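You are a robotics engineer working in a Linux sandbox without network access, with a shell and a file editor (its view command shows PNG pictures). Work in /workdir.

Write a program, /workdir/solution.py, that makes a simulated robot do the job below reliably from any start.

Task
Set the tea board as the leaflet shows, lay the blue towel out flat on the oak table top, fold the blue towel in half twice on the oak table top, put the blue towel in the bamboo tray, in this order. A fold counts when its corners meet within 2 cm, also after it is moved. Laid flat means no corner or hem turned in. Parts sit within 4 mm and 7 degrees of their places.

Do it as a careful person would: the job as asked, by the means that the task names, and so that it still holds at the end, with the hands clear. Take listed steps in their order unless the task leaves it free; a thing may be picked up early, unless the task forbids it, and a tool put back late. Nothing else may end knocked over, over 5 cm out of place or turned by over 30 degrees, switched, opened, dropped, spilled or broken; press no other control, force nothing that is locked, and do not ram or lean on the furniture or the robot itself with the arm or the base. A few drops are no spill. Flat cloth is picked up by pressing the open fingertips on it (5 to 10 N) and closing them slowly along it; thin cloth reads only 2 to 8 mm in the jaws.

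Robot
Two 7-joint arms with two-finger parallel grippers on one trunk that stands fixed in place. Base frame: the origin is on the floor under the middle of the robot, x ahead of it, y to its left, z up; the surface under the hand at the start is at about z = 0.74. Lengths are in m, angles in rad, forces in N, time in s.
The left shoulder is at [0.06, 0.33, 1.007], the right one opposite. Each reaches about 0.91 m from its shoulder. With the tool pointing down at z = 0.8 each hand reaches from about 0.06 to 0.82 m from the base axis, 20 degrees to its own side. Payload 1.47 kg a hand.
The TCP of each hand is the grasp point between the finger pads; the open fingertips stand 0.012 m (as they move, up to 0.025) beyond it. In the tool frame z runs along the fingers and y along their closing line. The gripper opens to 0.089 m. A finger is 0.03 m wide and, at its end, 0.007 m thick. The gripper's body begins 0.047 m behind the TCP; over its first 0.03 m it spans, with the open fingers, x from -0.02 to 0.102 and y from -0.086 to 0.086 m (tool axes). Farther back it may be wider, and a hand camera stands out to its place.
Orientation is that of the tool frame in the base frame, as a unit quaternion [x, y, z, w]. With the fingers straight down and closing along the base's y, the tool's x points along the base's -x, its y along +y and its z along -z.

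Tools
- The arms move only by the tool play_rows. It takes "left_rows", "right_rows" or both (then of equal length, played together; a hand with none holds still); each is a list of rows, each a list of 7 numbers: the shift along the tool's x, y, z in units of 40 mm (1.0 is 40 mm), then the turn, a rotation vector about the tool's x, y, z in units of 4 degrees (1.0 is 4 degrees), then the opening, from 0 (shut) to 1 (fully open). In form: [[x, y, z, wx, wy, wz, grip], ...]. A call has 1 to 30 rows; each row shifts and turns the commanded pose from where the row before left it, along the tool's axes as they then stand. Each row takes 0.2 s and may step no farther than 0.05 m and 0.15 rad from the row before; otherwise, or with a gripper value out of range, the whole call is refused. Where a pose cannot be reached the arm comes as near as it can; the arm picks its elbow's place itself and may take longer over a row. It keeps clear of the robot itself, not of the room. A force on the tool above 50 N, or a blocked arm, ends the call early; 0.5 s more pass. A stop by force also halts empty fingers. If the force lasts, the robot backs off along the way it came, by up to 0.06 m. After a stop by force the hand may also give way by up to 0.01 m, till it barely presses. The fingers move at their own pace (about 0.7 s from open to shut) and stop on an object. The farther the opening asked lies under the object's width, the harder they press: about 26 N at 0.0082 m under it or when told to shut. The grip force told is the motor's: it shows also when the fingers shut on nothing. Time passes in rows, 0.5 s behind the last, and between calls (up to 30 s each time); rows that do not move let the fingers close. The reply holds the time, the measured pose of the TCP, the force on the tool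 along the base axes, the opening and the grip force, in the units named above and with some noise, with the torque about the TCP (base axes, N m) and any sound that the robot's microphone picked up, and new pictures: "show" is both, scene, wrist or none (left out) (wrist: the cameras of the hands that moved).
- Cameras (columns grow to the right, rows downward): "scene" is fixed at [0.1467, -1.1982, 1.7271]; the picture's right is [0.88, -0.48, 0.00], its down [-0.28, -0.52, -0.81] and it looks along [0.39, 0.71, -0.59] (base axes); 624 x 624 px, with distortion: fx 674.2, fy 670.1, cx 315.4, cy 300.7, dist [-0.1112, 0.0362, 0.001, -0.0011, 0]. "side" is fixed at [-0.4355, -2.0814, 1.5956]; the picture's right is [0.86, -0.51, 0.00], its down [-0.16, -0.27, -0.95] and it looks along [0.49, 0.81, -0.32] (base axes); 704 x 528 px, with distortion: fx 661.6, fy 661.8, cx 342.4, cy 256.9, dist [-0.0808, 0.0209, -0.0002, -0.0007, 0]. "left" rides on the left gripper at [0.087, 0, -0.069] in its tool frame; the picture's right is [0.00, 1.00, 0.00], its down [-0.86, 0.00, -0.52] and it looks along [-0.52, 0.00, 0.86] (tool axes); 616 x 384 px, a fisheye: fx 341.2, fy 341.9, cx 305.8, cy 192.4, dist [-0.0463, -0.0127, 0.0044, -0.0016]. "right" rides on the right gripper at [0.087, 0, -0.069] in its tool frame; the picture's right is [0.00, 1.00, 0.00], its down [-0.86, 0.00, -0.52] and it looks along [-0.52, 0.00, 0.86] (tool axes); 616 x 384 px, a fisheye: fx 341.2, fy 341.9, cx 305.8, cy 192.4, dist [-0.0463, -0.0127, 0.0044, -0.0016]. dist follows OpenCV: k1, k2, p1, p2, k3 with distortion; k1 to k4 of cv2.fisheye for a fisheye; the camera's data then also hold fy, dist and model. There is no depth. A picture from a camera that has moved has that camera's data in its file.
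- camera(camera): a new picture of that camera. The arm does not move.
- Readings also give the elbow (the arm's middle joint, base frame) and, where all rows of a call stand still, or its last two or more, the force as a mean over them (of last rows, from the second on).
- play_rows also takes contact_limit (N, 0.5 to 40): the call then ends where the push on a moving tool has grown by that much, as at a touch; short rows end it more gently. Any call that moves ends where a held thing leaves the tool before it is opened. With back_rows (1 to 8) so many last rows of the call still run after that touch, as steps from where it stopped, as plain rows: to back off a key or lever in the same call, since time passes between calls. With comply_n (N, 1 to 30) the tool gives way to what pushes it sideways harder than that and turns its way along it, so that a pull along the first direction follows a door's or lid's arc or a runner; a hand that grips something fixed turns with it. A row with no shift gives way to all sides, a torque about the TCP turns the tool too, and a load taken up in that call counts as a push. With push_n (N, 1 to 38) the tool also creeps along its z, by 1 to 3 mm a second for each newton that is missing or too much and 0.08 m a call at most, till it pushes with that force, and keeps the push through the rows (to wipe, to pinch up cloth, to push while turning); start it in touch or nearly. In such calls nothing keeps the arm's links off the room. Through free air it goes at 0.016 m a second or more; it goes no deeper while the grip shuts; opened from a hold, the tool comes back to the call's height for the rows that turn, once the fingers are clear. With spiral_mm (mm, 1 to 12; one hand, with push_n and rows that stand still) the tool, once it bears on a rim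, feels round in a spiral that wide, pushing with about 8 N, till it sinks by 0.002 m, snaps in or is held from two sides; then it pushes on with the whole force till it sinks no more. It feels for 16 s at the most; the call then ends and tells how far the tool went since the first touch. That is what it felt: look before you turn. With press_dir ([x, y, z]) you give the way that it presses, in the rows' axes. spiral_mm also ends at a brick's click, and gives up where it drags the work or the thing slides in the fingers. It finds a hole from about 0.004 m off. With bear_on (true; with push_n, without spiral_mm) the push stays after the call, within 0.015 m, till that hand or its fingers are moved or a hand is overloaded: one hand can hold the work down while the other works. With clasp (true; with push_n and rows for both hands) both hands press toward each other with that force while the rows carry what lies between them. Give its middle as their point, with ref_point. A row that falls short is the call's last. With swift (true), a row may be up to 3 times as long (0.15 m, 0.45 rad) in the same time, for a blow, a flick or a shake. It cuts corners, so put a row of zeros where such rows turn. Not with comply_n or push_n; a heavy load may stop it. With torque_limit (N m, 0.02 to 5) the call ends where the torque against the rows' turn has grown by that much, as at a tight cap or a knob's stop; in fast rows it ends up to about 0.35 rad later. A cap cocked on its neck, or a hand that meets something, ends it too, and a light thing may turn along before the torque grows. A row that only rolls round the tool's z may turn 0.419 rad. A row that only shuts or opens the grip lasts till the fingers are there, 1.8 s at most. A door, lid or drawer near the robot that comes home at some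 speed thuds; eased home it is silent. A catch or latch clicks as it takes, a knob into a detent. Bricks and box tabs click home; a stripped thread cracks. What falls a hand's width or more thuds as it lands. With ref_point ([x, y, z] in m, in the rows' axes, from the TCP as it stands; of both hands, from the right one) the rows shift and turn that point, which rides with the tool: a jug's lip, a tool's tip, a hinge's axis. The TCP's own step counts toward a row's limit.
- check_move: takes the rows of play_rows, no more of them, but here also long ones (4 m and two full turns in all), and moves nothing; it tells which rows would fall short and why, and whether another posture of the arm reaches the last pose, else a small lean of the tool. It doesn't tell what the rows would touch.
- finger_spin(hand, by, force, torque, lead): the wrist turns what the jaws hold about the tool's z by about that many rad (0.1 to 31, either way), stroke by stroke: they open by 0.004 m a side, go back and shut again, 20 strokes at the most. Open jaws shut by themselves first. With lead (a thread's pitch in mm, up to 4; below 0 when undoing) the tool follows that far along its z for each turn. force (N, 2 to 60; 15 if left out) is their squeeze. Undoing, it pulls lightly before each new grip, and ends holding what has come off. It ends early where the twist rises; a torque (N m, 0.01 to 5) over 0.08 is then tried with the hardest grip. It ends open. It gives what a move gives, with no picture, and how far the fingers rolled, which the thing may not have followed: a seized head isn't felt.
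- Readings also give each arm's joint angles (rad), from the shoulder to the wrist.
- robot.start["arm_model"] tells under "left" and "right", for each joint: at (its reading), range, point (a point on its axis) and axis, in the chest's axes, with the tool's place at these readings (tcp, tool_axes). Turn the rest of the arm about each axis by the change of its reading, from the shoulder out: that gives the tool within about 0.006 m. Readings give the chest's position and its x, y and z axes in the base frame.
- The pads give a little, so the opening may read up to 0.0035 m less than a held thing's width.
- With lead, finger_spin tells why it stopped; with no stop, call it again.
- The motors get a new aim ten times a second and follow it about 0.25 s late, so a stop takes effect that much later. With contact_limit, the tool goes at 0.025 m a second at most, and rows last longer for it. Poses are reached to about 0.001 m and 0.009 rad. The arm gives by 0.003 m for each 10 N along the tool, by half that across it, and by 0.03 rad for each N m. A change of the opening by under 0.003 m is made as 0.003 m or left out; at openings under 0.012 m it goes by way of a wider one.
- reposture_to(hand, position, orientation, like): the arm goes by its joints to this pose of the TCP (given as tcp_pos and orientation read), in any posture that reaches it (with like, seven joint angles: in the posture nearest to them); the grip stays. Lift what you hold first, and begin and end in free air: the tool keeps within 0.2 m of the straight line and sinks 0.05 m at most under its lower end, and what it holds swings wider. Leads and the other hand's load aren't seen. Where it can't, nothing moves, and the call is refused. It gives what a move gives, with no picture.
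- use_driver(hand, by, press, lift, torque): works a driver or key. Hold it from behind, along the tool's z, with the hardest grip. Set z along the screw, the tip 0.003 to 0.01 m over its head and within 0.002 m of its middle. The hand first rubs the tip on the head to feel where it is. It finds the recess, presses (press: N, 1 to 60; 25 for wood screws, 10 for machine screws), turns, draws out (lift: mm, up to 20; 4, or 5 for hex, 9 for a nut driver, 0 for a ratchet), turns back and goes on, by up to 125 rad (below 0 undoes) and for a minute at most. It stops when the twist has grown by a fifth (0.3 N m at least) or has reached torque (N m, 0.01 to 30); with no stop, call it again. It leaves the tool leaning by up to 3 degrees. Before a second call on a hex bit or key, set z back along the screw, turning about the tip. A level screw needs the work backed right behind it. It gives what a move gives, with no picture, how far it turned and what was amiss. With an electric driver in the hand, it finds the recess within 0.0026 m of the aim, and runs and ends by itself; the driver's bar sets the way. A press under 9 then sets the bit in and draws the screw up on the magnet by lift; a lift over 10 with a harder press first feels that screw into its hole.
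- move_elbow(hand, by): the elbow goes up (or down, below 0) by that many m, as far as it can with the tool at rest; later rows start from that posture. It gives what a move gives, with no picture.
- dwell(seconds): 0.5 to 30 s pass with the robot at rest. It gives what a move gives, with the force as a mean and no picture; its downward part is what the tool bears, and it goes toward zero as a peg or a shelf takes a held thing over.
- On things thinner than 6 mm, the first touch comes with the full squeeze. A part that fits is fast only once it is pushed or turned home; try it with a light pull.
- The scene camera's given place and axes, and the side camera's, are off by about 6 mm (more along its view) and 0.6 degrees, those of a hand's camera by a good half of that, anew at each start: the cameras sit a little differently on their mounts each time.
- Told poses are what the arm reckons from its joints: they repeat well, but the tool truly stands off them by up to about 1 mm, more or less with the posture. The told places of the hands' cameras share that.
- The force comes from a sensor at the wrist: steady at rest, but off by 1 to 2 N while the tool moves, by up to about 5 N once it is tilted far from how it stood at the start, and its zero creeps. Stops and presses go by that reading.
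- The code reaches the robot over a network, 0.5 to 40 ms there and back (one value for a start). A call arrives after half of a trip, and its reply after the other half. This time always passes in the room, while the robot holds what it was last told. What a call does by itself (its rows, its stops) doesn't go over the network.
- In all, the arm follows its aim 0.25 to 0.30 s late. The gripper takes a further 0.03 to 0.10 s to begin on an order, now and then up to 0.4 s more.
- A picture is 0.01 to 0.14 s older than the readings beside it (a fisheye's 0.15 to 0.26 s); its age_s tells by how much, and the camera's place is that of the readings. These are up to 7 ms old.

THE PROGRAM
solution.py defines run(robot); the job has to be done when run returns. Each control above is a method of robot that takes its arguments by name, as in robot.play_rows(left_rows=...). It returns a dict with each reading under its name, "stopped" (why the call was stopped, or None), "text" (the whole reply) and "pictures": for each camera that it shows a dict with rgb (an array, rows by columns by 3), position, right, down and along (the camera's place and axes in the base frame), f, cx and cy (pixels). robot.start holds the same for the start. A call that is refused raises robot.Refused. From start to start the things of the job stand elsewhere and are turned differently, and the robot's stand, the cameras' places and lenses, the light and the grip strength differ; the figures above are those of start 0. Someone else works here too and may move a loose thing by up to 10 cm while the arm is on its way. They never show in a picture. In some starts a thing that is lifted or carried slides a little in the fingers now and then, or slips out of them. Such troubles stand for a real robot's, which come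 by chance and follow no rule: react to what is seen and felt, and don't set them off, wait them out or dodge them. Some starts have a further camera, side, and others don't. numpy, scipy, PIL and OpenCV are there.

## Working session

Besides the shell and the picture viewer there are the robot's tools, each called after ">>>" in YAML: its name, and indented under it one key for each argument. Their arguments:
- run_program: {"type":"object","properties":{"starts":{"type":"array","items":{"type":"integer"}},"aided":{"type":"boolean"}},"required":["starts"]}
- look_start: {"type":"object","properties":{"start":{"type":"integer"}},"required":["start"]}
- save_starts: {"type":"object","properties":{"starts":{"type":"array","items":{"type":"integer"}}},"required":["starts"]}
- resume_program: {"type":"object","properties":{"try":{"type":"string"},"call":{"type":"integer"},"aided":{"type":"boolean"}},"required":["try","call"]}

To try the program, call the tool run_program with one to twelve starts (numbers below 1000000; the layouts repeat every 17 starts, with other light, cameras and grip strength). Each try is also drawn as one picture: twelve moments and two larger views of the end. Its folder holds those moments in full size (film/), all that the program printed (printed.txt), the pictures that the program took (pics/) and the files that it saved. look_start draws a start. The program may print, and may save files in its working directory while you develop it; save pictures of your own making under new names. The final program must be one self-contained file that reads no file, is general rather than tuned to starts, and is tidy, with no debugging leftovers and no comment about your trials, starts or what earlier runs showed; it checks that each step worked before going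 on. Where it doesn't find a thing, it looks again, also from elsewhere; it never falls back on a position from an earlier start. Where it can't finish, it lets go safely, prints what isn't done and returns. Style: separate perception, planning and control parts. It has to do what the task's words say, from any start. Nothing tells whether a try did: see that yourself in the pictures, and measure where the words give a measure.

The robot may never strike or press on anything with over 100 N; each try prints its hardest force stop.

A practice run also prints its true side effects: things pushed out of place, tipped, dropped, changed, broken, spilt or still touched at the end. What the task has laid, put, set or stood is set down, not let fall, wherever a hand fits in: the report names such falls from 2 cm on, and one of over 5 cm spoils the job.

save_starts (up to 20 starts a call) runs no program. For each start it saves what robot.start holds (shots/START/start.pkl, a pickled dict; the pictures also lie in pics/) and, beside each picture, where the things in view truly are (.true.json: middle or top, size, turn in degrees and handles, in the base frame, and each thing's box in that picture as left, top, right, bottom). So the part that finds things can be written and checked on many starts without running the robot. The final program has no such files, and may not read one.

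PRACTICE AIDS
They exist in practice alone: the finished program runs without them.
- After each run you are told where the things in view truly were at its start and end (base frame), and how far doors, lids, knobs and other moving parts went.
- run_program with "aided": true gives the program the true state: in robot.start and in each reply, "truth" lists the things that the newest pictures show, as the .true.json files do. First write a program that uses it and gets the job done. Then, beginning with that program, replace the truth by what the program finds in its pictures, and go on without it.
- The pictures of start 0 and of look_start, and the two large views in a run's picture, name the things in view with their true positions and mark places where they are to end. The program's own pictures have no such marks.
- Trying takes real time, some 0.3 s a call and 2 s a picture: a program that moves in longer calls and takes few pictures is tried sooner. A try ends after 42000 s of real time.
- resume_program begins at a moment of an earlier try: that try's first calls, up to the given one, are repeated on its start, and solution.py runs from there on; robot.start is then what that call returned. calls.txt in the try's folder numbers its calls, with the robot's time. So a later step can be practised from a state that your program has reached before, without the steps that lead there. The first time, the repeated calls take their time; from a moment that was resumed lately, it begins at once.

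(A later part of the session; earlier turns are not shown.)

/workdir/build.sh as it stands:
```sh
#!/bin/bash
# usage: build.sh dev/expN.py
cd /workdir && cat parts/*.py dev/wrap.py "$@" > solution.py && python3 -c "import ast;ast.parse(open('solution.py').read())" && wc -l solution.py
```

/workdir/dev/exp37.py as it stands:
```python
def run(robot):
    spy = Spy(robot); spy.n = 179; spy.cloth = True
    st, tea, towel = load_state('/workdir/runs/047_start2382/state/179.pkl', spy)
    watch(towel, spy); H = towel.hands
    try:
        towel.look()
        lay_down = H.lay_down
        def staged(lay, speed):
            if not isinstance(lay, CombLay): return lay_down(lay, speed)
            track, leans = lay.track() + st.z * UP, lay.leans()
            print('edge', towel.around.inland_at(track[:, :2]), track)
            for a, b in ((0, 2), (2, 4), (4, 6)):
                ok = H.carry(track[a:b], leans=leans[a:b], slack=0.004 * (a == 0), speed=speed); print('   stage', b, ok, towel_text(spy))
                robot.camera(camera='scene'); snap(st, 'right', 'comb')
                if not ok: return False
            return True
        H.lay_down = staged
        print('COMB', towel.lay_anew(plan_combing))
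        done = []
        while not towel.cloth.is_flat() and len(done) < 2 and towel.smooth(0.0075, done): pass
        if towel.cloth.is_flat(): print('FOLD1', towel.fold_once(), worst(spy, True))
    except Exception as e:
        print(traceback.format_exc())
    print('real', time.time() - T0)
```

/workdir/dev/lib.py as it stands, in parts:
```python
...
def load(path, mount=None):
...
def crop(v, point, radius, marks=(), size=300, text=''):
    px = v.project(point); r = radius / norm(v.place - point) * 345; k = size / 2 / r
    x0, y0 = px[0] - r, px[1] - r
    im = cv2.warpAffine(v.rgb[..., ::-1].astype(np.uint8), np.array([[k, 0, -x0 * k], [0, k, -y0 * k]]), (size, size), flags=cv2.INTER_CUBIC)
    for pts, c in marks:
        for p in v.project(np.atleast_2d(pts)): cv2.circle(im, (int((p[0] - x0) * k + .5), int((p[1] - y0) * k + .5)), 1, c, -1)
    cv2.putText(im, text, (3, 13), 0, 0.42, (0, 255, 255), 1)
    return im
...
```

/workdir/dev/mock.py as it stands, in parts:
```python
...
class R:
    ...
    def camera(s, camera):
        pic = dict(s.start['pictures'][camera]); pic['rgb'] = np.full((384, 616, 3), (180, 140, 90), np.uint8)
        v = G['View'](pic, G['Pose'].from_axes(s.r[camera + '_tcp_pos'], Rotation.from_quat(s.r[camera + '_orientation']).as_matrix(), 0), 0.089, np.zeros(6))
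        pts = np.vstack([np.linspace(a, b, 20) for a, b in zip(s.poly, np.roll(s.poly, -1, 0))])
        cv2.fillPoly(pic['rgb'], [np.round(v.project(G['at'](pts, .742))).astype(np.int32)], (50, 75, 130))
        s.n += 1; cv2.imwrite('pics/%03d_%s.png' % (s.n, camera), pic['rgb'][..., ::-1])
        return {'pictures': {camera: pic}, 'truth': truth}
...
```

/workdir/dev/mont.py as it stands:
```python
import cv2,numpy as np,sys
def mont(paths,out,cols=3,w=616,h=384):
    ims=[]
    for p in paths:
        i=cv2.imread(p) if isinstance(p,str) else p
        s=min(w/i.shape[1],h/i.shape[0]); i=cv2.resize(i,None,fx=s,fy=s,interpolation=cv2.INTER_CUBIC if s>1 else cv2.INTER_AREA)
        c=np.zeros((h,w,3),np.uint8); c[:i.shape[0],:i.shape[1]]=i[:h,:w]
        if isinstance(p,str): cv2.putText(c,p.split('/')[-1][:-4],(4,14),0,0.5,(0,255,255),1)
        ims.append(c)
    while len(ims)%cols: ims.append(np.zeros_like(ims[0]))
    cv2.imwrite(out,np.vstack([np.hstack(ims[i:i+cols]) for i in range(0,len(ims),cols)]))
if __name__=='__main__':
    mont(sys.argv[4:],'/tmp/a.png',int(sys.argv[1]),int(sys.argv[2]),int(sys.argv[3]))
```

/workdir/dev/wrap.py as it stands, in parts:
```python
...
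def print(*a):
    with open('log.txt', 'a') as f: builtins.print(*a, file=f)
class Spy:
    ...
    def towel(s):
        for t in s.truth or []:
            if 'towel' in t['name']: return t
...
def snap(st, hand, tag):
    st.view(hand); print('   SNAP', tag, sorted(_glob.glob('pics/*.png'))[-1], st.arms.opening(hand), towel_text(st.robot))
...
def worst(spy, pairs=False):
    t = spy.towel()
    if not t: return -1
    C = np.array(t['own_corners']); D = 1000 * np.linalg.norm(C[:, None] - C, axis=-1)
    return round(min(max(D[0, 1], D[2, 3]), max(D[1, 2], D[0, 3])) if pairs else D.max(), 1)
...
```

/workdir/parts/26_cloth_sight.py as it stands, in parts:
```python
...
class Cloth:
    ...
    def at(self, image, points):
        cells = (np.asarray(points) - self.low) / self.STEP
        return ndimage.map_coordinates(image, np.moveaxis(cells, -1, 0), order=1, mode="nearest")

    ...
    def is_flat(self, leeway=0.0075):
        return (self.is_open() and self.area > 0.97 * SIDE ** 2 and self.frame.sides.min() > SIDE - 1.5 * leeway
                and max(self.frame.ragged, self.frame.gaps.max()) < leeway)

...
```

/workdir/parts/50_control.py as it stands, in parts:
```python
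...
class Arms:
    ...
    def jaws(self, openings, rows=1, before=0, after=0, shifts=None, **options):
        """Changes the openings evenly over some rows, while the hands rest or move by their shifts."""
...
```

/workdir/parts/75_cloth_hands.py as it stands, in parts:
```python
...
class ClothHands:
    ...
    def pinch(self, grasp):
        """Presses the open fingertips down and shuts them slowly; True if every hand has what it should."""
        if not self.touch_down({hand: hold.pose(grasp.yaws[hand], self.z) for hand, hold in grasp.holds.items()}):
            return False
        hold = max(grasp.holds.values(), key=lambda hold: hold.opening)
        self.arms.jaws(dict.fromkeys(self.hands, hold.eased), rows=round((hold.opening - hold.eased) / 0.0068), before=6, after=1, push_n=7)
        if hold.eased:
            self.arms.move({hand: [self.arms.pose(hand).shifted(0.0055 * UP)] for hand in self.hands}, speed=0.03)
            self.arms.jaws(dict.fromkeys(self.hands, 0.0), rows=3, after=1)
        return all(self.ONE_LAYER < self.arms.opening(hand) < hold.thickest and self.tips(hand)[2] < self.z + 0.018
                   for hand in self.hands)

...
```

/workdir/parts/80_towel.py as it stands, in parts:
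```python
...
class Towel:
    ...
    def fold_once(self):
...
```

```bash
cd /workdir; cut -c1-300 runs/048_start2382/log.txt; ls runs/048_start2382/pics; grep -v towel runs/048_start2382/trace.txt | cut -c1-260 | head -40
```

```text
LOOK call 181 t 326 real 1412 area 0.99 whole 1 open 1 flat 0 sides [287 295 291 298] gaps [ 6  0 13  3] rag 9 | open 1.00 top 0.752  d01 285 d12 295 d23 269 d30 280 d02 414 d13 383 [[0.501, -0.139, 0.741], [0.216, -0.134, 0.741], [0.215, 0.161, 0.741], [0.483, 0.14, 0.741]]
    still_there True 
    pinch True {'right': 0.0024, 'left': 0.0024} call 187
  TAKE True turn 1.58 merit 0.002 {'right': ([0.239, -0.124], 94, -3.08), 'left': ([0.478, -0.125], 86, 3.08)}
    hang True lay [0.37 0.01] way 0 merit -0.038 lean 0.00 open 0.10 top 1.046  d01 288 d12 270 d23 274 d30 253 d02 395 d13 372 [[0.152, 0.154, 1.031], [0.146, -0.134, 1.032], [0.149, -0.135, 0.762], [0.169, 0.138, 0.779]]
edge [-0.033 -0.028  0.057  0.182  0.282  0.307] [[0.1475 0.01   1.035 ]
 [0.1525 0.01   0.952 ]
 [0.2375 0.01   0.922 ]
 [0.3625 0.01   0.79  ]
 [0.4655 0.01   0.79  ]
 [0.4895 0.01   0.754 ]]
   stage 2 True open 0.15 top 0.966  d01 293 d12 211 d23 268 d30 239 d02 355 d13 362 [[0.158, 0.154, 0.952], [0.152, -0.139, 0.951], [0.139, -0.131, 0.741], [0.164, 0.134, 0.714]]
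   SNAP comb pics/228_right.png 0.0028 open 0.16 top 0.966  d01 293 d12 211 d23 267 d30 239 d02 355 d13 361 [[0.158, 0.154, 0.952], [0.152, -0.139, 0.951], [0.139, -0.131, 0.741], [0.164, 0.133, 0.714]]
   stage 4 True open 0.69 top 0.805  d01 295 d12 232 d23 261 d30 219 d02 358 d13 345 [[0.368, 0.155, 0.79], [0.362, -0.14, 0.791], [0.135, -0.114, 0.75], [0.183, 0.132, 0.676]]
   SNAP comb pics/231_right.png 0.0028 open 0.68 top 0.805  d01 295 d12 233 d23 262 d30 215 d02 358 d13 344 [[0.368, 0.155, 0.79], [0.363, -0.14, 0.791], [0.135, -0.114, 0.751], [0.187, 0.132, 0.676]]
   stage 6 True open 0.91 top 0.770  d01 295 d12 268 d23 288 d30 266 d02 401 d13 391 [[0.496, 0.156, 0.755], [0.489, -0.139, 0.755], [0.221, -0.135, 0.741], [0.23, 0.153, 0.741]]
   SNAP comb pics/234_right.png 0.0028 open 0.91 top 0.770  d01 295 d12 268 d23 288 d30 265 d02 400 d13 391 [[0.495, 0.156, 0.754], [0.489, -0.139, 0.755], [0.221, -0.135, 0.741], [0.23, 0.153, 0.741]]
LOOK call 204 t 365 real 1658 area 0.98 whole 1 open 1 flat 0 sides [297 295 286 286] gaps [8 6 4 6] rag 5 | open 0.97 top 0.752  d01 264 d12 292 d23 290 d30 286 d02 396 d13 404 [[0.54, 0.127, 0.741], [0.538, -0.137, 0.741], [0.246, -0.138, 0.741], [0.255, 0.152, 0.741]]
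COMB True
    smooth None {'left': ([0.281, 0.124], -47)} open 0.99 top 0.753  d01 274 d12 295 d23 293 d30 293 d02 403 d13 414 [[0.538, 0.14, 0.741], [0.534, -0.134, 0.741], [0.239, -0.13, 0.741], [0.246, 0.163, 0.741]]
LOOK call 213 t 383 real 1713 area 0.99 whole 1 open 1 flat 1 sides [292 290 292 298] gaps [6 2 7 4] rag 5 | open 0.99 top 0.753  d01 274 d12 295 d23 293 d30 293 d02 403 d13 414 [[0.538, 0.14, 0.741], [0.534, -0.134, 0.741], [0.239, -0.13, 0.741], [0.246, 0.163, 0.741]]
    still_there True 
    pinch False {'right': 0.0063, 'left': 0.0073} call 221
LOOK call 225 t 403 real 1780 area 0.91 whole 1 open 0 flat 0 sides [297 271 295 262] gaps [4 7 6 3] rag 5 | open 0.90 top 0.756  d01 283 d12 269 d23 292 d30 261 d02 388 d13 394 [[0.518, 0.153, 0.741], [0.522, -0.13, 0.741], [0.253, -0.131, 0.741], [0.257, 0.161, 0.741]]
  TAKE False turn -0.01 merit 0.004 {'right': ([0.388, -0.11], 180, -1.57), 'left': ([0.385, 0.134], 179, 4.69)}
FOLD1 False 269.0
real 1780.3562233448029
213_right.json
213_right.png
216_right.json
216_right.meta
216_right.png
219_right.json
219_right.meta
219_right.png
227_scene.json
227_scene.png
228_right.json
228_right.meta
228_right.png
230_scene.json
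230_scene.png
231_right.json
231_right.meta
231_right.png
233_scene.json
233_scene.png
234_right.json
234_right.meta
234_right.png
243_right.json
243_right.meta
243_right.png
253_right.json
253_right.meta
253_right.png
256_right.json
256_right.meta
256_right.png
266_right.json
266_right.meta
266_right.png
180 t=326.1 real=1410 view_of/travel/_call  | l [0.3609, 0.4495, 1.0196] F[0.1, 0.6, -0.5] op0.0000 M[-0.11, 0.02, 0.02] ff22 q 0.4 -0.7 -0.6 2.4 -0.4 1.4 -1.6 | r [0.2727, -0.0833, 1.0834] F[0.0, -0.3, -0.2] op0.0889 M[0.07, 0.0, 0.02] ff0 q 0.9 -1.0 -0.0 2.7
181 camera pics/216_right.png look/view_of/view
182 t=330.1 real=1420 approach/travel/_call  | l [0.4879, -0.1259, 0.8886] F[-0.3, 0.2, 0.4] op0.0483 M[-0.05, -0.05, 0.03] ff0 q 0.8 0.6 0.0 1.4 -0.0 1.1 0.8 | r [0.2282, -0.1244, 0.8889] F[-0.2, -0.3, -0.3] op0.0476 M[0.04, -0.01, 0.01] ff0 q 0.7 -0.7 0.2 2.
183 t=331.3 real=1422 take/approach/_call  | l [0.4785, -0.1255, 0.8337] F[0.1, 0.4, 0.4] op0.0483 M[-0.07, 0.01, 0.02] ff0 q 0.8 0.7 0.0 1.5 -0.1 1.0 0.8 | r [0.2389, -0.1246, 0.8324] F[0.0, -0.2, -0.3] op0.0476 M[0.04, 0.0, 0.0] ff0 q 0.7 -0.5 0.2 2.9 0.2 0.
184 camera pics/219_right.png g/still_there/view
185 t=332.6 real=1426 pinch/touch_down/_call  | l [0.478, -0.1257, 0.7903] F[-0.2, 1.2, 0.4] op0.0483 M[-0.19, -0.02, 0.02] ff0 q 0.8 0.7 0.0 1.5 -0.1 0.9 0.8 | r [0.2392, -0.1246, 0.7912] F[-0.3, -0.3, -0.3] op0.0476 M[0.05, -0.03, 0.0] ff0 q 0.7 -0.3 0.2 3.0
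186 t=334.1 real=1434 pinch/touch_down/_call  | l [0.4796, -0.1276, 0.7702] F[-0.5, 1.0, 4.3] op0.0486 M[-0.36, -0.03, 0.0] ff1 q 0.8 0.8 0.0 1.5 -0.1 0.9 0.8 | r [0.2388, -0.1243, 0.7667] F[-0.3, -0.2, 0.1] op0.0476 M[0.04, -0.02, 0.01] ff0 q 0.7 -0.2 0.2 3.0
187 t=339.1 real=1479 pinch/jaws/_call  | l [0.48, -0.1268, 0.7658] F[-0.5, 1.8, 7.1] op0.0024 M[0.05, 0.0, 0.03] ff27 q 0.8 0.8 0.0 1.5 -0.1 0.9 0.8 | r [0.2411, -0.1227, 0.766] F[0.7, -0.7, 6.2] op0.0024 M[0.11, -0.01, -0.01] ff25 q 0.7 -0.2 0.2 3.0 0.2 0.3 
188 t=344.3 real=1528 hang/carry/_call  | l [0.1518, 0.1315, 1.0556] F[0.3, 0.3, 0.3] op0.0024 M[-0.07, 0.04, -0.01] ff26 q 0.6 -0.9 0.3 2.5 0.3 1.7 2.3 | r [0.1454, -0.1076, 1.0562] F[-0.2, 0.0, -0.4] op0.0028 M[0.0, -0.01, -0.03] ff26 q 1.1 -0.8 0.0 2.4 0.1 
189 t=345.6 real=1540 stretch/carry/_call stopped in row 4 (left hand): the force on the tool changed by as much as was asked; the commanded pose now li | l [0.1518, 0.1351, 1.0555] F[-0.2, -1.0, -0.2] op0.0024 M[-0.06, -0.01, 0.0] ff26 q 0.6 -1.0 0.3 2.5 0.3 
190 t=347.0 real=1552 staged/carry/_call  | l [0.1576, 0.1317, 0.9768] F[-0.4, 0.2, 0.0] op0.0024 M[-0.05, -0.05, 0.0] ff26 q 0.6 -1.0 0.4 2.7 0.3 1.4 2.2 | r [0.1513, -0.1118, 0.9761] F[-0.2, -0.2, -0.3] op0.0028 M[0.05, -0.03, -0.02] ff26 q 1.1 -0.8 0.0 2.7 
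191 camera pics/228_right.png staged/snap/view
192 t=349.2 real=1575 staged/carry/_call  | l [0.3656, 0.1331, 0.8149] F[0.2, -0.7, 0.1] op0.0024 M[-0.07, 0.06, 0.0] ff26 q 0.2 -0.1 0.3 2.6 0.0 0.6 2.1 | r [0.3598, -0.1128, 0.815] F[-0.3, 0.7, -0.4] op0.0028 M[0.06, -0.02, -0.03] ff26 q 0.9 -0.0 -0.3 2.6 -0
193 camera pics/231_right.png staged/snap/view
194 t=350.9 real=1594 staged/carry/_call  | l [0.4934, 0.1338, 0.7791] F[-0.4, -0.4, -0.1] op0.0024 M[-0.12, -0.03, -0.01] ff26 q 0.2 0.3 0.2 2.2 -0.1 0.6 2.0 | r [0.4868, -0.1125, 0.7794] F[0.0, 0.5, -0.6] op0.0028 M[0.07, 0.05, -0.03] ff26 q 0.8 0.4 -0.3 2.2
195 camera pics/234_right.png staged/snap/view
196 t=352.0 real=1607 tip_over/carry/_call  | l [0.4982, 0.1331, 0.7704] F[-0.2, -0.2, -0.2] op0.0024 M[-0.11, 0.01, -0.01] ff26 q 0.2 0.4 0.2 2.2 -0.2 0.6 2.1 | r [0.4918, -0.1126, 0.7714] F[-0.1, 0.5, -0.4] op0.0028 M[0.06, 0.01, -0.02] ff26 q 0.8 0.4 -0.3 2
197 t=353.4 real=1615 tip_over/jaws/_call  | l [0.4982, 0.1335, 0.7704] F[-0.1, 0.4, 0.1] op0.0297 M[-0.07, -0.02, 0.01] ff0 q 0.2 0.4 0.2 2.2 -0.2 0.6 2.1 | r [0.4919, -0.1129, 0.7714] F[-0.3, -0.2, -0.1] op0.0297 M[0.04, -0.04, 0.0] ff0 q 0.8 0.4 -0.3 2.2 0.
198 t=354.6 real=1618 tip_over/across/_call  | l [0.5156, 0.1323, 0.7934] F[0.2, 0.5, -0.2] op0.0297 M[-0.09, 0.04, 0.02] ff0 q 0.2 0.4 0.2 2.1 -0.1 0.7 2.0 | r [0.5098, -0.1111, 0.7929] F[0.2, 0.0, 0.0] op0.0297 M[0.0, 0.02, 0.01] ff0 q 0.8 0.4 -0.3 2.1 0.2 0
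199 t=356.1 real=1621 tip_over/across/_call  | l [0.5167, 0.1324, 0.7926] F[-0.4, 0.3, 0.1] op0.0000 M[-0.06, -0.06, 0.02] ff20 q 0.2 0.4 0.2 2.1 -0.1 0.7 2.0 | r [0.5099, -0.1113, 0.7929] F[-0.3, -0.3, -0.1] op0.0000 M[0.03, -0.03, 0.01] ff21 q 0.8 0.4 -0.3 2
200 t=358.1 real=1631 flatten/across/_call  | l [0.4879, 0.1336, 0.771] F[0.0, 0.3, 0.4] op0.0000 M[-0.05, 0.0, 0.02] ff22 q 0.2 0.3 0.2 2.2 -0.1 0.6 2.1 | r [0.4812, -0.1133, 0.7705] F[0.0, -0.2, -0.3] op0.0000 M[0.04, 0.0, 0.0] ff21 q 0.8 0.4 -0.3 2.2 0.2 0.
201 t=360.1 real=1644 flatten/jaws/_call  | l [0.5102, 0.1323, 0.7669] F[-1.4, 0.5, 4.7] op0.0000 M[-0.14, 0.02, 0.0] ff22 q 0.2 0.4 0.2 2.2 -0.2 0.6 2.0 | r [0.5045, -0.1122, 0.766] F[-1.0, -0.7, 3.5] op0.0000 M[-0.02, 0.02, -0.01] ff21 q 0.8 0.4 -0.3 2.1 0.2
202 t=361.2 real=1649 flatten/lift_off/_call  | l [0.5097, 0.1322, 0.8254] F[-0.3, 0.9, 0.0] op0.0000 M[-0.16, -0.05, 0.01] ff21 q 0.2 0.3 0.2 2.1 -0.1 0.7 2.0 | r [0.5034, -0.1127, 0.8238] F[-0.2, -0.2, -0.3] op0.0000 M[0.03, -0.02, 0.0] ff21 q 0.8 0.3 -0.3 2
203 t=364.6 real=1656 view_of/travel/_call  | l [0.36, 0.4519, 1.018] F[-0.2, 0.5, 0.0] op0.0000 M[-0.09, -0.03, 0.02] ff20 q -0.1 -0.5 -0.2 2.4 -0.1 1.3 1.2 | r [0.284, -0.0835, 1.0829] F[-0.1, -0.3, -0.2] op0.0886 M[0.06, 0.0, 0.01] ff0 q 0.8 -1.0 0.1 2.7 0.
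204 camera pics/243_right.png look/view_of/view
205 t=368.3 real=1665 approach/travel/_call  | l [0.2788, 0.1237, 0.8261] F[-0.2, 0.2, 0.3] op0.0000 M[-0.03, -0.03, 0.02] ff22 q 0.4 -0.3 0.4 2.8 0.2 0.7 1.3 | r [0.3608, -0.5497, 1.0405] F[0.0, -0.2, -0.6] op0.0886 M[0.04, 0.01, 0.01] ff0 q 0.6 -0.7 -0.9 2.2
206 t=369.8 real=1667 travel/raise_elbow/_call  | r [0.3621, -0.5489, 1.0406] F[0.3, -0.1, -0.3] op0.0886 M[0.02, 0.05, 0.01] ff0 q -0.1 -0.4 -0.4 2.2 -0.2 1.3 -1.3
207 t=370.7 real=1670 smooth/touch_down/_call  | l [0.2812, 0.123, 0.7931] F[0.0, 0.6, 0.2] op0.0000 M[-0.1, 0.0, 0.02] ff21 q 0.3 -0.2 0.4 2.8 0.2 0.5 1.4
208 t=372.3 real=1673 smooth/touch_down/_call  | l [0.2802, 0.1234, 0.7691] F[-0.1, 0.3, 0.1] op0.0000 M[-0.06, -0.01, 0.02] ff21 q 0.3 -0.1 0.5 2.8 0.1 0.4 1.4
209 t=377.7 real=1699 smooth/jaws/_call  | l [0.2812, 0.1233, 0.7571] F[-1.0, 1.1, 4.5] op0.0801 M[-0.07, 0.06, 0.04] ff1 q 0.3 -0.0 0.5 2.8 0.1 0.3 1.5
210 t=378.8 real=1704 smooth/lift_off/_call  | l [0.28, 0.124, 0.815] F[0.3, 0.7, -0.2] op0.0794 M[-0.1, 0.05, 0.02] ff0 q 0.4 -0.3 0.4 2.8 0.2 0.6 1.3
211 t=382.2 real=1709 view_of/travel/_call  | l [0.3606, 0.4499, 1.0204] F[0.1, 0.3, 0.0] op0.0794 M[-0.05, 0.03, 0.02] ff0 q 0.0 -0.6 -0.3 2.4 -0.2 1.3 0.5 | r [0.2988, -0.0861, 1.0837] F[0.1, -0.3, -0.5] op0.0886 M[0.08, 0.0, 0.02] ff0 q 0.2 -1.1 0.4 2.6 0.6
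212 t=383.3 real=1711 travel/raise_elbow/_call  | r [0.2989, -0.0859, 1.0838] F[-0.1, -0.4, -0.4] op0.0886 M[0.09, -0.03, 0.02] ff0 q 0.5 -1.0 0.2 2.7 0.4 0.9 -0.3
213 camera pics/253_right.png look/view_of/view
214 t=386.7 real=1719 approach/travel/_call  | l [0.3842, 0.1419, 0.8872] F[-0.3, 0.2, 0.1] op0.0437 M[-0.03, -0.03, 0.02] ff0 q 0.1 -0.2 0.4 2.5 0.1 0.8 2.0 | r [0.3891, -0.1184, 0.8886] F[-0.2, -0.1, -0.4] op0.0441 M[0.01, -0.02, 0.01] ff0 q 0.5 -0.2 0.1 2.5
215 t=387.9 real=1721 take/approach/_call  | l [0.3851, 0.1341, 0.834] F[0.2, 0.2, 0.4] op0.0437 M[-0.04, 0.04, 0.02] ff0 q 0.1 -0.1 0.4 2.5 0.1 0.7 2.0 | r [0.3881, -0.1104, 0.8335] F[0.3, -0.3, -0.2] op0.0441 M[0.05, 0.06, 0.01] ff0 q 0.5 -0.0 0.1 2.5 0.0 0.
216 camera pics/256_right.png g/still_there/view
217 t=389.0 real=1724 pinch/touch_down/_call  | l [0.3851, 0.1346, 0.7905] F[-0.1, 0.5, -0.1] op0.0437 M[-0.07, -0.01, 0.02] ff0 q 0.1 0.1 0.4 2.6 -0.0 0.5 2.1 | r [0.3886, -0.1097, 0.7906] F[-0.1, -0.2, -0.6] op0.0441 M[0.03, -0.01, 0.01] ff0 q 0.5 0.1 0.1 2.
218 t=390.5 real=1729 pinch/touch_down/_call  | l [0.3852, 0.1347, 0.7679] F[0.0, 0.3, 0.1] op0.0437 M[-0.05, 0.01, 0.03] ff0 q 0.1 0.1 0.4 2.6 -0.1 0.5 2.2 | r [0.3886, -0.1096, 0.7685] F[0.1, -0.4, -0.2] op0.0441 M[0.06, 0.03, 0.01] ff0 q 0.5 0.2 0.1 2.5 -0.
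219 t=394.5 real=1751 pinch/jaws/_call  | l [0.3865, 0.1337, 0.7667] F[-1.2, 0.2, 7.1] op0.0189 M[0.01, 0.06, 0.03] ff1 q 0.1 0.1 0.4 2.6 -0.1 0.4 2.2 | r [0.3898, -0.1093, 0.7669] F[-1.1, 0.0, 7.5] op0.0185 M[-0.03, 0.1, -0.01] ff0 q 0.5 0.2 0.1 2.5 -0.1 0.5 
```

```bash
cd /workdir; grep -A1 -E '^2(19|20|21|22|23) ' runs/048_start2382/trace.txt | cut -c1-420; python3 - <<'E'
exec(open('/workdir/dev/lib.py').read())
R='/workdir/runs/048_start2382/pics/'
ims=[]
for n in ('227','230','233'):
    im=cv2.imread(R+n+'_scene.png'); ims.append(cv2.resize(im[150:480,60:390],(450,450),interpolation=cv2.INTER_CUBIC))
row2=[]
for n,p,r in (('253',(.39,.01),.19),('253',(.53,.14),.05),('266',(.39,.01),.19)):
    v=load(R+n+'_right'); C=np.array([t for t in v.meta['truth'] if 'towel' in t['name']][0]['own_corners'])
    row2.append(crop(v,at(np.array(p),.741),r,[(C,(0,0,255))],450,n))
cv2.imwrite('/tmp/a.png',np.vstack([np.hstack(ims),np.hstack(row2)]))
E
```

```text
219 t=394.5 real=1751 pinch/jaws/_call  | l [0.3865, 0.1337, 0.7667] F[-1.2, 0.2, 7.1] op0.0189 M[0.01, 0.06, 0.03] ff1 q 0.1 0.1 0.4 2.6 -0.1 0.4 2.2 | r [0.3898, -0.1093, 0.7669] F[-1.1, 0.0, 7.5] op0.0185 M[-0.03, 0.1, -0.01] ff0 q 0.5 0.2 0.1 2.5 -0.1 0.5 -0.9
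        towel [[0.529, 0.149, 0.741], [0.523, -0.134, 0.741], [0.254, -0.131, 0.741], [0.259, 0.162, 0.741]] open 0.91 top 0.757
220 t=395.3 real=1755 g/pinch/_call  | l [0.3853, 0.1348, 0.7688] F[-0.3, 0.6, 0.0] op0.0185 M[-0.09, -0.04, 0.02] ff0 q 0.1 0.1 0.4 2.6 -0.1 0.4 2.2 | r [0.3883, -0.1099, 0.7679] F[0.0, -0.1, -0.3] op0.0178 M[0.02, 0.01, 0.01] ff0 q 0.5 0.2 0.1 2.5 -0.1 0.5 -0.9
        towel [[0.528, 0.149, 0.741], [0.523, -0.134, 0.741], [0.253, -0.131, 0.741], [0.259, 0.162, 0.741]] open 0.92 top 0.756
221 t=396.9 real=1764 pinch/jaws/_call stopped in row 2 (left hand): the held thing left the tool; the commanded pose is now the measured one | l [0.3853, 0.1347, 0.7688] F[-0.1, 0.2, 0.2] op0.0073 M[-0.03, 0.0, 0.02] ff0 q 0.1 0.1 0.4 2.6 -0.1 0.4 2.2 | r [0.3885, -0.1097, 0.7687] F[-0.1, 0.0, -0.4] op0.0063 M[0.0, 0.0, 0.0] ff0 q 0.5 0.2 0.1 2.5 -0.1 0.5 -0.9
        towel [[0.518, 0.153, 0.741], [0.522, -0.13, 0.741], [0.253, -0.131, 0.741], [0.257, 0.161, 0.741]] open 0.90 top 0.756
222 t=398.3 real=1769 let_go/jaws/_call  | l [0.3853, 0.1347, 0.7688] F[-0.3, 0.3, 0.0] op0.0500 M[-0.04, -0.03, 0.02] ff0 q 0.1 0.1 0.4 2.6 -0.1 0.4 2.2 | r [0.3885, -0.1097, 0.7687] F[0.2, -0.1, -0.3] op0.0504 M[0.01, 0.04, 0.0] ff0 q 0.5 0.2 0.1 2.5 -0.1 0.5 -0.9
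        towel [[0.518, 0.153, 0.741], [0.522, -0.13, 0.741], [0.253, -0.131, 0.741], [0.257, 0.161, 0.741]] open 0.90 top 0.756
223 t=399.6 real=1772 take/let_go/_call  | l [0.3852, 0.135, 0.839] F[-0.1, 0.4, 0.0] op0.0500 M[-0.07, 0.0, 0.02] ff0 q 0.1 -0.1 0.4 2.5 0.1 0.7 2.0 | r [0.3884, -0.1101, 0.8391] F[0.1, -0.1, -0.5] op0.0504 M[0.01, 0.03, 0.0] ff0 q 0.5 -0.0 0.1 2.5 0.0 0.7 -1.0
        towel [[0.518, 0.153, 0.741], [0.522, -0.13, 0.741], [0.253, -0.131, 0.741], [0.257, 0.161, 0.741]] open 0.90 top 0.756
```

View /tmp/a.png

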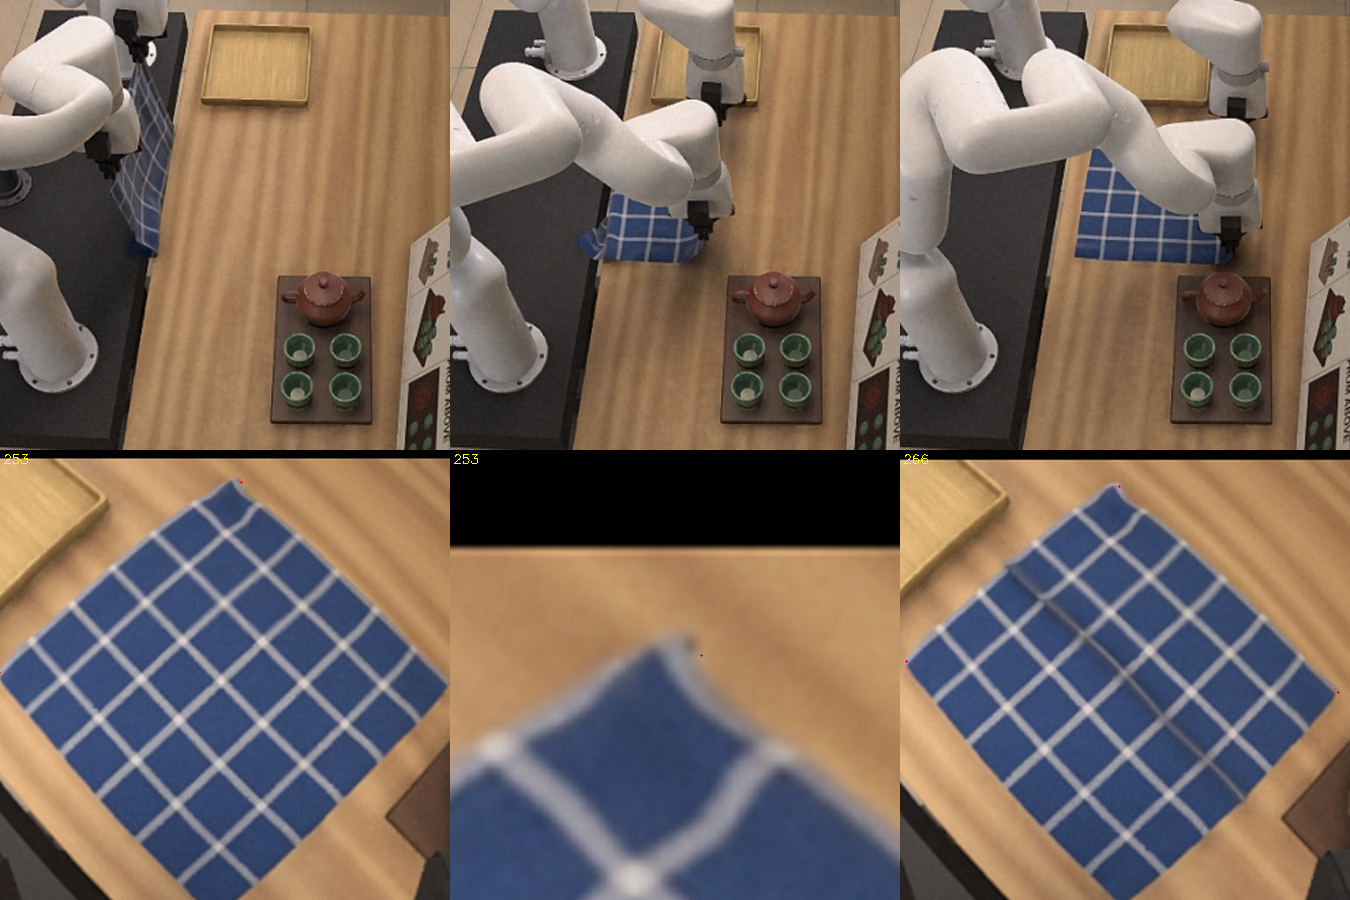

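```bash
cd /workdir; python3 - <<'E'
def sub(path, old, new, count=1):
    s = open(path).read(); assert s.count(old) == 1, (path, old, s.count(old)); open(path, 'w').write(s.replace(old, new))
H = 'parts/75_cloth_hands.py'
sub(H, '''            self.arms.jaws(dict.fromkeys(self.hands, 0.0), rows=3, after=1)
''', '''            for _ in range(3):          # the call ends early where the ridge comes off a finger
                if self.arms.jaws(dict.fromkeys(self.hands, 0.0), rows=3, after=1):
                    break
''')
s = open('dev/exp37.py').read()
s = s.replace("robot.camera(camera='scene'); snap(st, 'right', 'comb')", "pass").replace("if towel.cloth.is_flat(): print('FOLD1', towel.fold_once(), worst(spy, True))",
"""if towel.cloth.is_flat():
            pinch = H.pinch
            def seen(g):
                r = pinch(g); [snap(st, h, 'pinch') for h in H.hands]; return r
            H.pinch = seen
            print('FOLD1', towel.fold_once(), worst(spy, True))""")
open('dev/exp37.py', 'w').write(s)
E
./build.sh dev/exp37.py
```

```text
2725 solution.py
```

>>> resume_program:
  try: "047_start2382"
  call: 179
  aided: true

```text
start 2382: the program ran to its end; ended at 360 s after 15 calls; force stops 0; side effects: none; picture: runs/049_start2382/film.png
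truly, at the start (base frame, m): tea board middle [0.482, -0.299, 0.748], turned -89.0 degrees; clay teapot middle [0.297, -0.469, 0.772], turned -54.0 degrees; tea infuser middle [0.273, -0.253, 0.759], turned -122.0 degrees; teapot lid middle [0.305, -0.344, 0.756], turned -88.0 degrees; tea cup middle [0.198, -0.107, 0.76], turned -62.0 degrees; tea cup middle [0.443, -0.119, 0.76], turned 63.0 degrees; tea cup middle [0.278, -0.062, 0.76], turned 103.0 degrees; tea cup middle [0.342, -0.154, 0.76], turned -90.0 degrees; blue towel middle [0.38, 0.051, 0.759], its own corners [[0.415, 0.106, 0.749], [0.419, -0.016, 0.741], [0.364, -0.002, 0.757], [0.368, 0.187, 0.741]], 29% lying open; oak table top top [0.515, -0.04, 0.74], turned -90.0 degrees; cloth tray top [0.33, 0.31, 0.745], turned -90.0 degrees; bamboo tray middle [0.33, 0.31, 0.751], turned -90.0 degrees; tea set leaflet middle [0.707, -0.315, 0.873], turned -94.0 degrees
truly, at the end (base frame, m): tea board middle [0.482, -0.299, 0.748], turned -89.0 degrees; clay teapot middle [0.481, -0.231, 0.784], turned -88.0 degrees; tea infuser middle [0.481, -0.232, 0.799], turned -126.0 degrees; teapot lid middle [0.481, -0.232, 0.827], turned -89.0 degrees; tea cup middle [0.447, -0.322, 0.772], turned -92.0 degrees; tea cup middle [0.52, -0.386, 0.772], turned 62.0 degrees; tea cup middle [0.447, -0.387, 0.772], turned 103.0 degrees; tea cup middle [0.519, -0.32, 0.772], turned -90.0 degrees; blue towel middle [0.373, 0.01, 0.747], its own corners [[0.432, -0.166, 0.743], [0.365, -0.029, 0.744], [0.203, 0.113, 0.756], [0.47, 0.101, 0.741]], 54% lying open; oak table top top [0.515, -0.04, 0.74], turned -90.0 degrees; cloth tray top [0.33, 0.31, 0.745], turned -90.0 degrees; bamboo tray middle [0.33, 0.31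, 0.751], turned -90.0 degrees
```

```bash
cd /workdir; cut -c1-300 runs/049_start2382/log.txt; ls runs/049_start2382/pics | grep png; cat runs/049_start2382/trace.txt | sed -E 's/ M\[[^]]*\]//g; s/ q [-0-9. ]+//g' | cut -c1-330 | head -50
```

```text
LOOK call 181 t 326 real 5 area 0.99 whole 1 open 1 flat 0 sides [286 295 291 298] gaps [ 5  1 13  4] rag 9 | open 1.00 top 0.752  d01 285 d12 295 d23 269 d30 280 d02 414 d13 383 [[0.501, -0.139, 0.741], [0.216, -0.134, 0.741], [0.215, 0.161, 0.741], [0.483, 0.14, 0.741]]
    still_there True 
    pinch True {'right': 0.0024, 'left': 0.0066} call 187
  TAKE True turn 1.57 merit 0.002 {'right': ([0.24, -0.124], 93, -3.09), 'left': ([0.479, -0.125], 86, 3.08)}
    hang False lay [0.37 0.01] way 0 merit -0.038 lean 0.00 open 0.80 top 0.877  d01 264 d12 256 d23 273 d30 272 d02 377 d13 349 [[0.437, -0.169, 0.741], [0.213, -0.102, 0.863], [0.198, 0.122, 0.741], [0.47, 0.101, 0.741]]
LOOK call 194 t 360 real 181 area 0.53 whole 1 open 0 flat 0  | open 0.54 top 0.790  d01 153 d12 216 d23 268 d30 270 d02 361 d13 167 [[0.432, -0.166, 0.743], [0.365, -0.029, 0.744], [0.203, 0.113, 0.756], [0.47, 0.101, 0.741]]
COMB True
real 181.14829921722412
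214_right.png
216_right.png
219_right.png
230_right.png
180 t=326.1 real=3 view_of/travel/_call  | l [0.3597, 0.4495, 1.0197] F[0.1, 0.5, -0.4] op0.0000 ff21| r [0.2726, -0.0843, 1.0834] F[0.0, -0.3, -0.2] op0.0889 ff0
        towel [[0.501, -0.139, 0.741], [0.216, -0.134, 0.741], [0.215, 0.161, 0.741], [0.483, 0.14, 0.741]] open 1.00 top 0.752
181 camera pics/216_right.png look/view_of/view
182 t=330.8 real=13 approach/travel/_call  | l [0.4902, -0.125, 0.8899] F[0.1, 0.1, 0.2] op0.0483 ff0| r [0.2288, -0.1245, 0.8879] F[-0.2, -0.3, -0.2] op0.0476 ff0
        towel [[0.501, -0.139, 0.741], [0.216, -0.134, 0.741], [0.215, 0.161, 0.741], [0.483, 0.14, 0.741]] open 1.00 top 0.752
183 t=332.7 real=17 take/approach/_call  | l [0.4784, -0.1258, 0.832] F[-0.1, 1.2, 0.3] op0.0483 ff0| r [0.24, -0.125, 0.8328] F[-0.2, -0.3, -0.2] op0.0476 ff0
        towel [[0.501, -0.139, 0.741], [0.216, -0.134, 0.741], [0.215, 0.161, 0.741], [0.483, 0.14, 0.741]] open 1.00 top 0.752
184 camera pics/219_right.png g/still_there/view
185 t=333.8 real=20 pinch/touch_down/_call  | l [0.4787, -0.1266, 0.7918] F[-0.4, 0.5, 0.6] op0.0483 ff0| r [0.2406, -0.1248, 0.7912] F[-0.3, -0.3, -0.3] op0.0476 ff0
        towel [[0.501, -0.139, 0.741], [0.216, -0.134, 0.741], [0.215, 0.161, 0.741], [0.483, 0.14, 0.741]] open 1.00 top 0.752
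186 t=335.4 real=27 pinch/touch_down/_call  | l [0.4783, -0.1248, 0.7655] F[-0.4, 0.9, 0.0] op0.0483 ff0| r [0.241, -0.1243, 0.7673] F[-0.4, -0.2, 0.1] op0.0479 ff0
        towel [[0.502, -0.139, 0.741], [0.212, -0.134, 0.741], [0.215, 0.161, 0.741], [0.483, 0.14, 0.741]] open 1.00 top 0.751
187 t=344.4 real=98 pinch/jaws/_call  | l [0.4808, -0.1261, 0.766] F[0.3, 1.8, 5.6] op0.0066 ff3| r [0.2418, -0.1228, 0.7662] F[-0.1, -1.2, 6.3] op0.0024 ff26
        towel [[0.504, -0.13, 0.741], [0.211, -0.126, 0.745], [0.218, 0.143, 0.741], [0.487, 0.12, 0.741]] open 0.91 top 0.759
188 t=345.8 real=109 hang/carry/_call stopped in row 4 (left hand): the held thing left the tool; the commanded pose is now the measured one | l [0.4795, -0.099, 0.8815] F[0.1, 0.7, 0.0] op0.0000 ff18| r [0.2435, -0.0975, 0.8836] F[-0.2, -0.6, -0.2] op0.0024 ff26
        towel [[0.437, -0.169, 0.741], [0.213, -0.102, 0.863], [0.198, 0.122, 0.741], [0.47, 0.101, 0.741]] open 0.80 top 0.877
189 t=350.4 real=138 put_down/travel/_call  | l [0.3605, 0.5491, 1.0403] F[0.2, 0.7, 0.3] op0.0000 ff17
        towel [[0.437, -0.169, 0.741], [0.213, -0.102, 0.863], [0.198, 0.122, 0.741], [0.47, 0.101, 0.741]] open 0.80 top 0.877
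190 t=353.2 real=156 set_down/carry/_call  | r [0.3697, 0.0096, 0.7897] F[-0.1, 0.0, -0.2] op0.0024 ff26
        towel [[0.432, -0.166, 0.745], [0.339, 0.006, 0.769], [0.203, 0.113, 0.756], [0.47, 0.101, 0.741]] open 0.54 top 0.783
191 t=354.6 real=164 let_go/jaws/_call  | r [0.3693, 0.0096, 0.7905] F[-0.3, -0.2, -0.3] op0.0276 ff0
        towel [[0.432, -0.166, 0.742], [0.333, 0.009, 0.764], [0.203, 0.113, 0.756], [0.47, 0.101, 0.741]] open 0.54 top 0.783
192 t=356.1 real=171 put_down/let_go/_call  | r [0.4047, 0.0093, 0.86] F[-0.1, -0.1, -0.4] op0.0276 ff0
        towel [[0.432, -0.166, 0.743], [0.365, -0.029, 0.744], [0.203, 0.113, 0.756], [0.47, 0.101, 0.741]] open 0.54 top 0.790
193 t=360.1 real=179 view_of/travel/_call  | l [0.3601, 0.451, 1.0193] F[0.1, 0.7, -0.5] op0.0000 ff17| r [0.2842, -0.0839, 1.0834] F[0.0, -0.3, -0.1] op0.0889 ff0
        towel [[0.432, -0.166, 0.743], [0.365, -0.029, 0.744], [0.203, 0.113, 0.756], [0.47, 0.101, 0.741]] open 0.54 top 0.790
194 camera pics/230_right.png look/view_of/view
```

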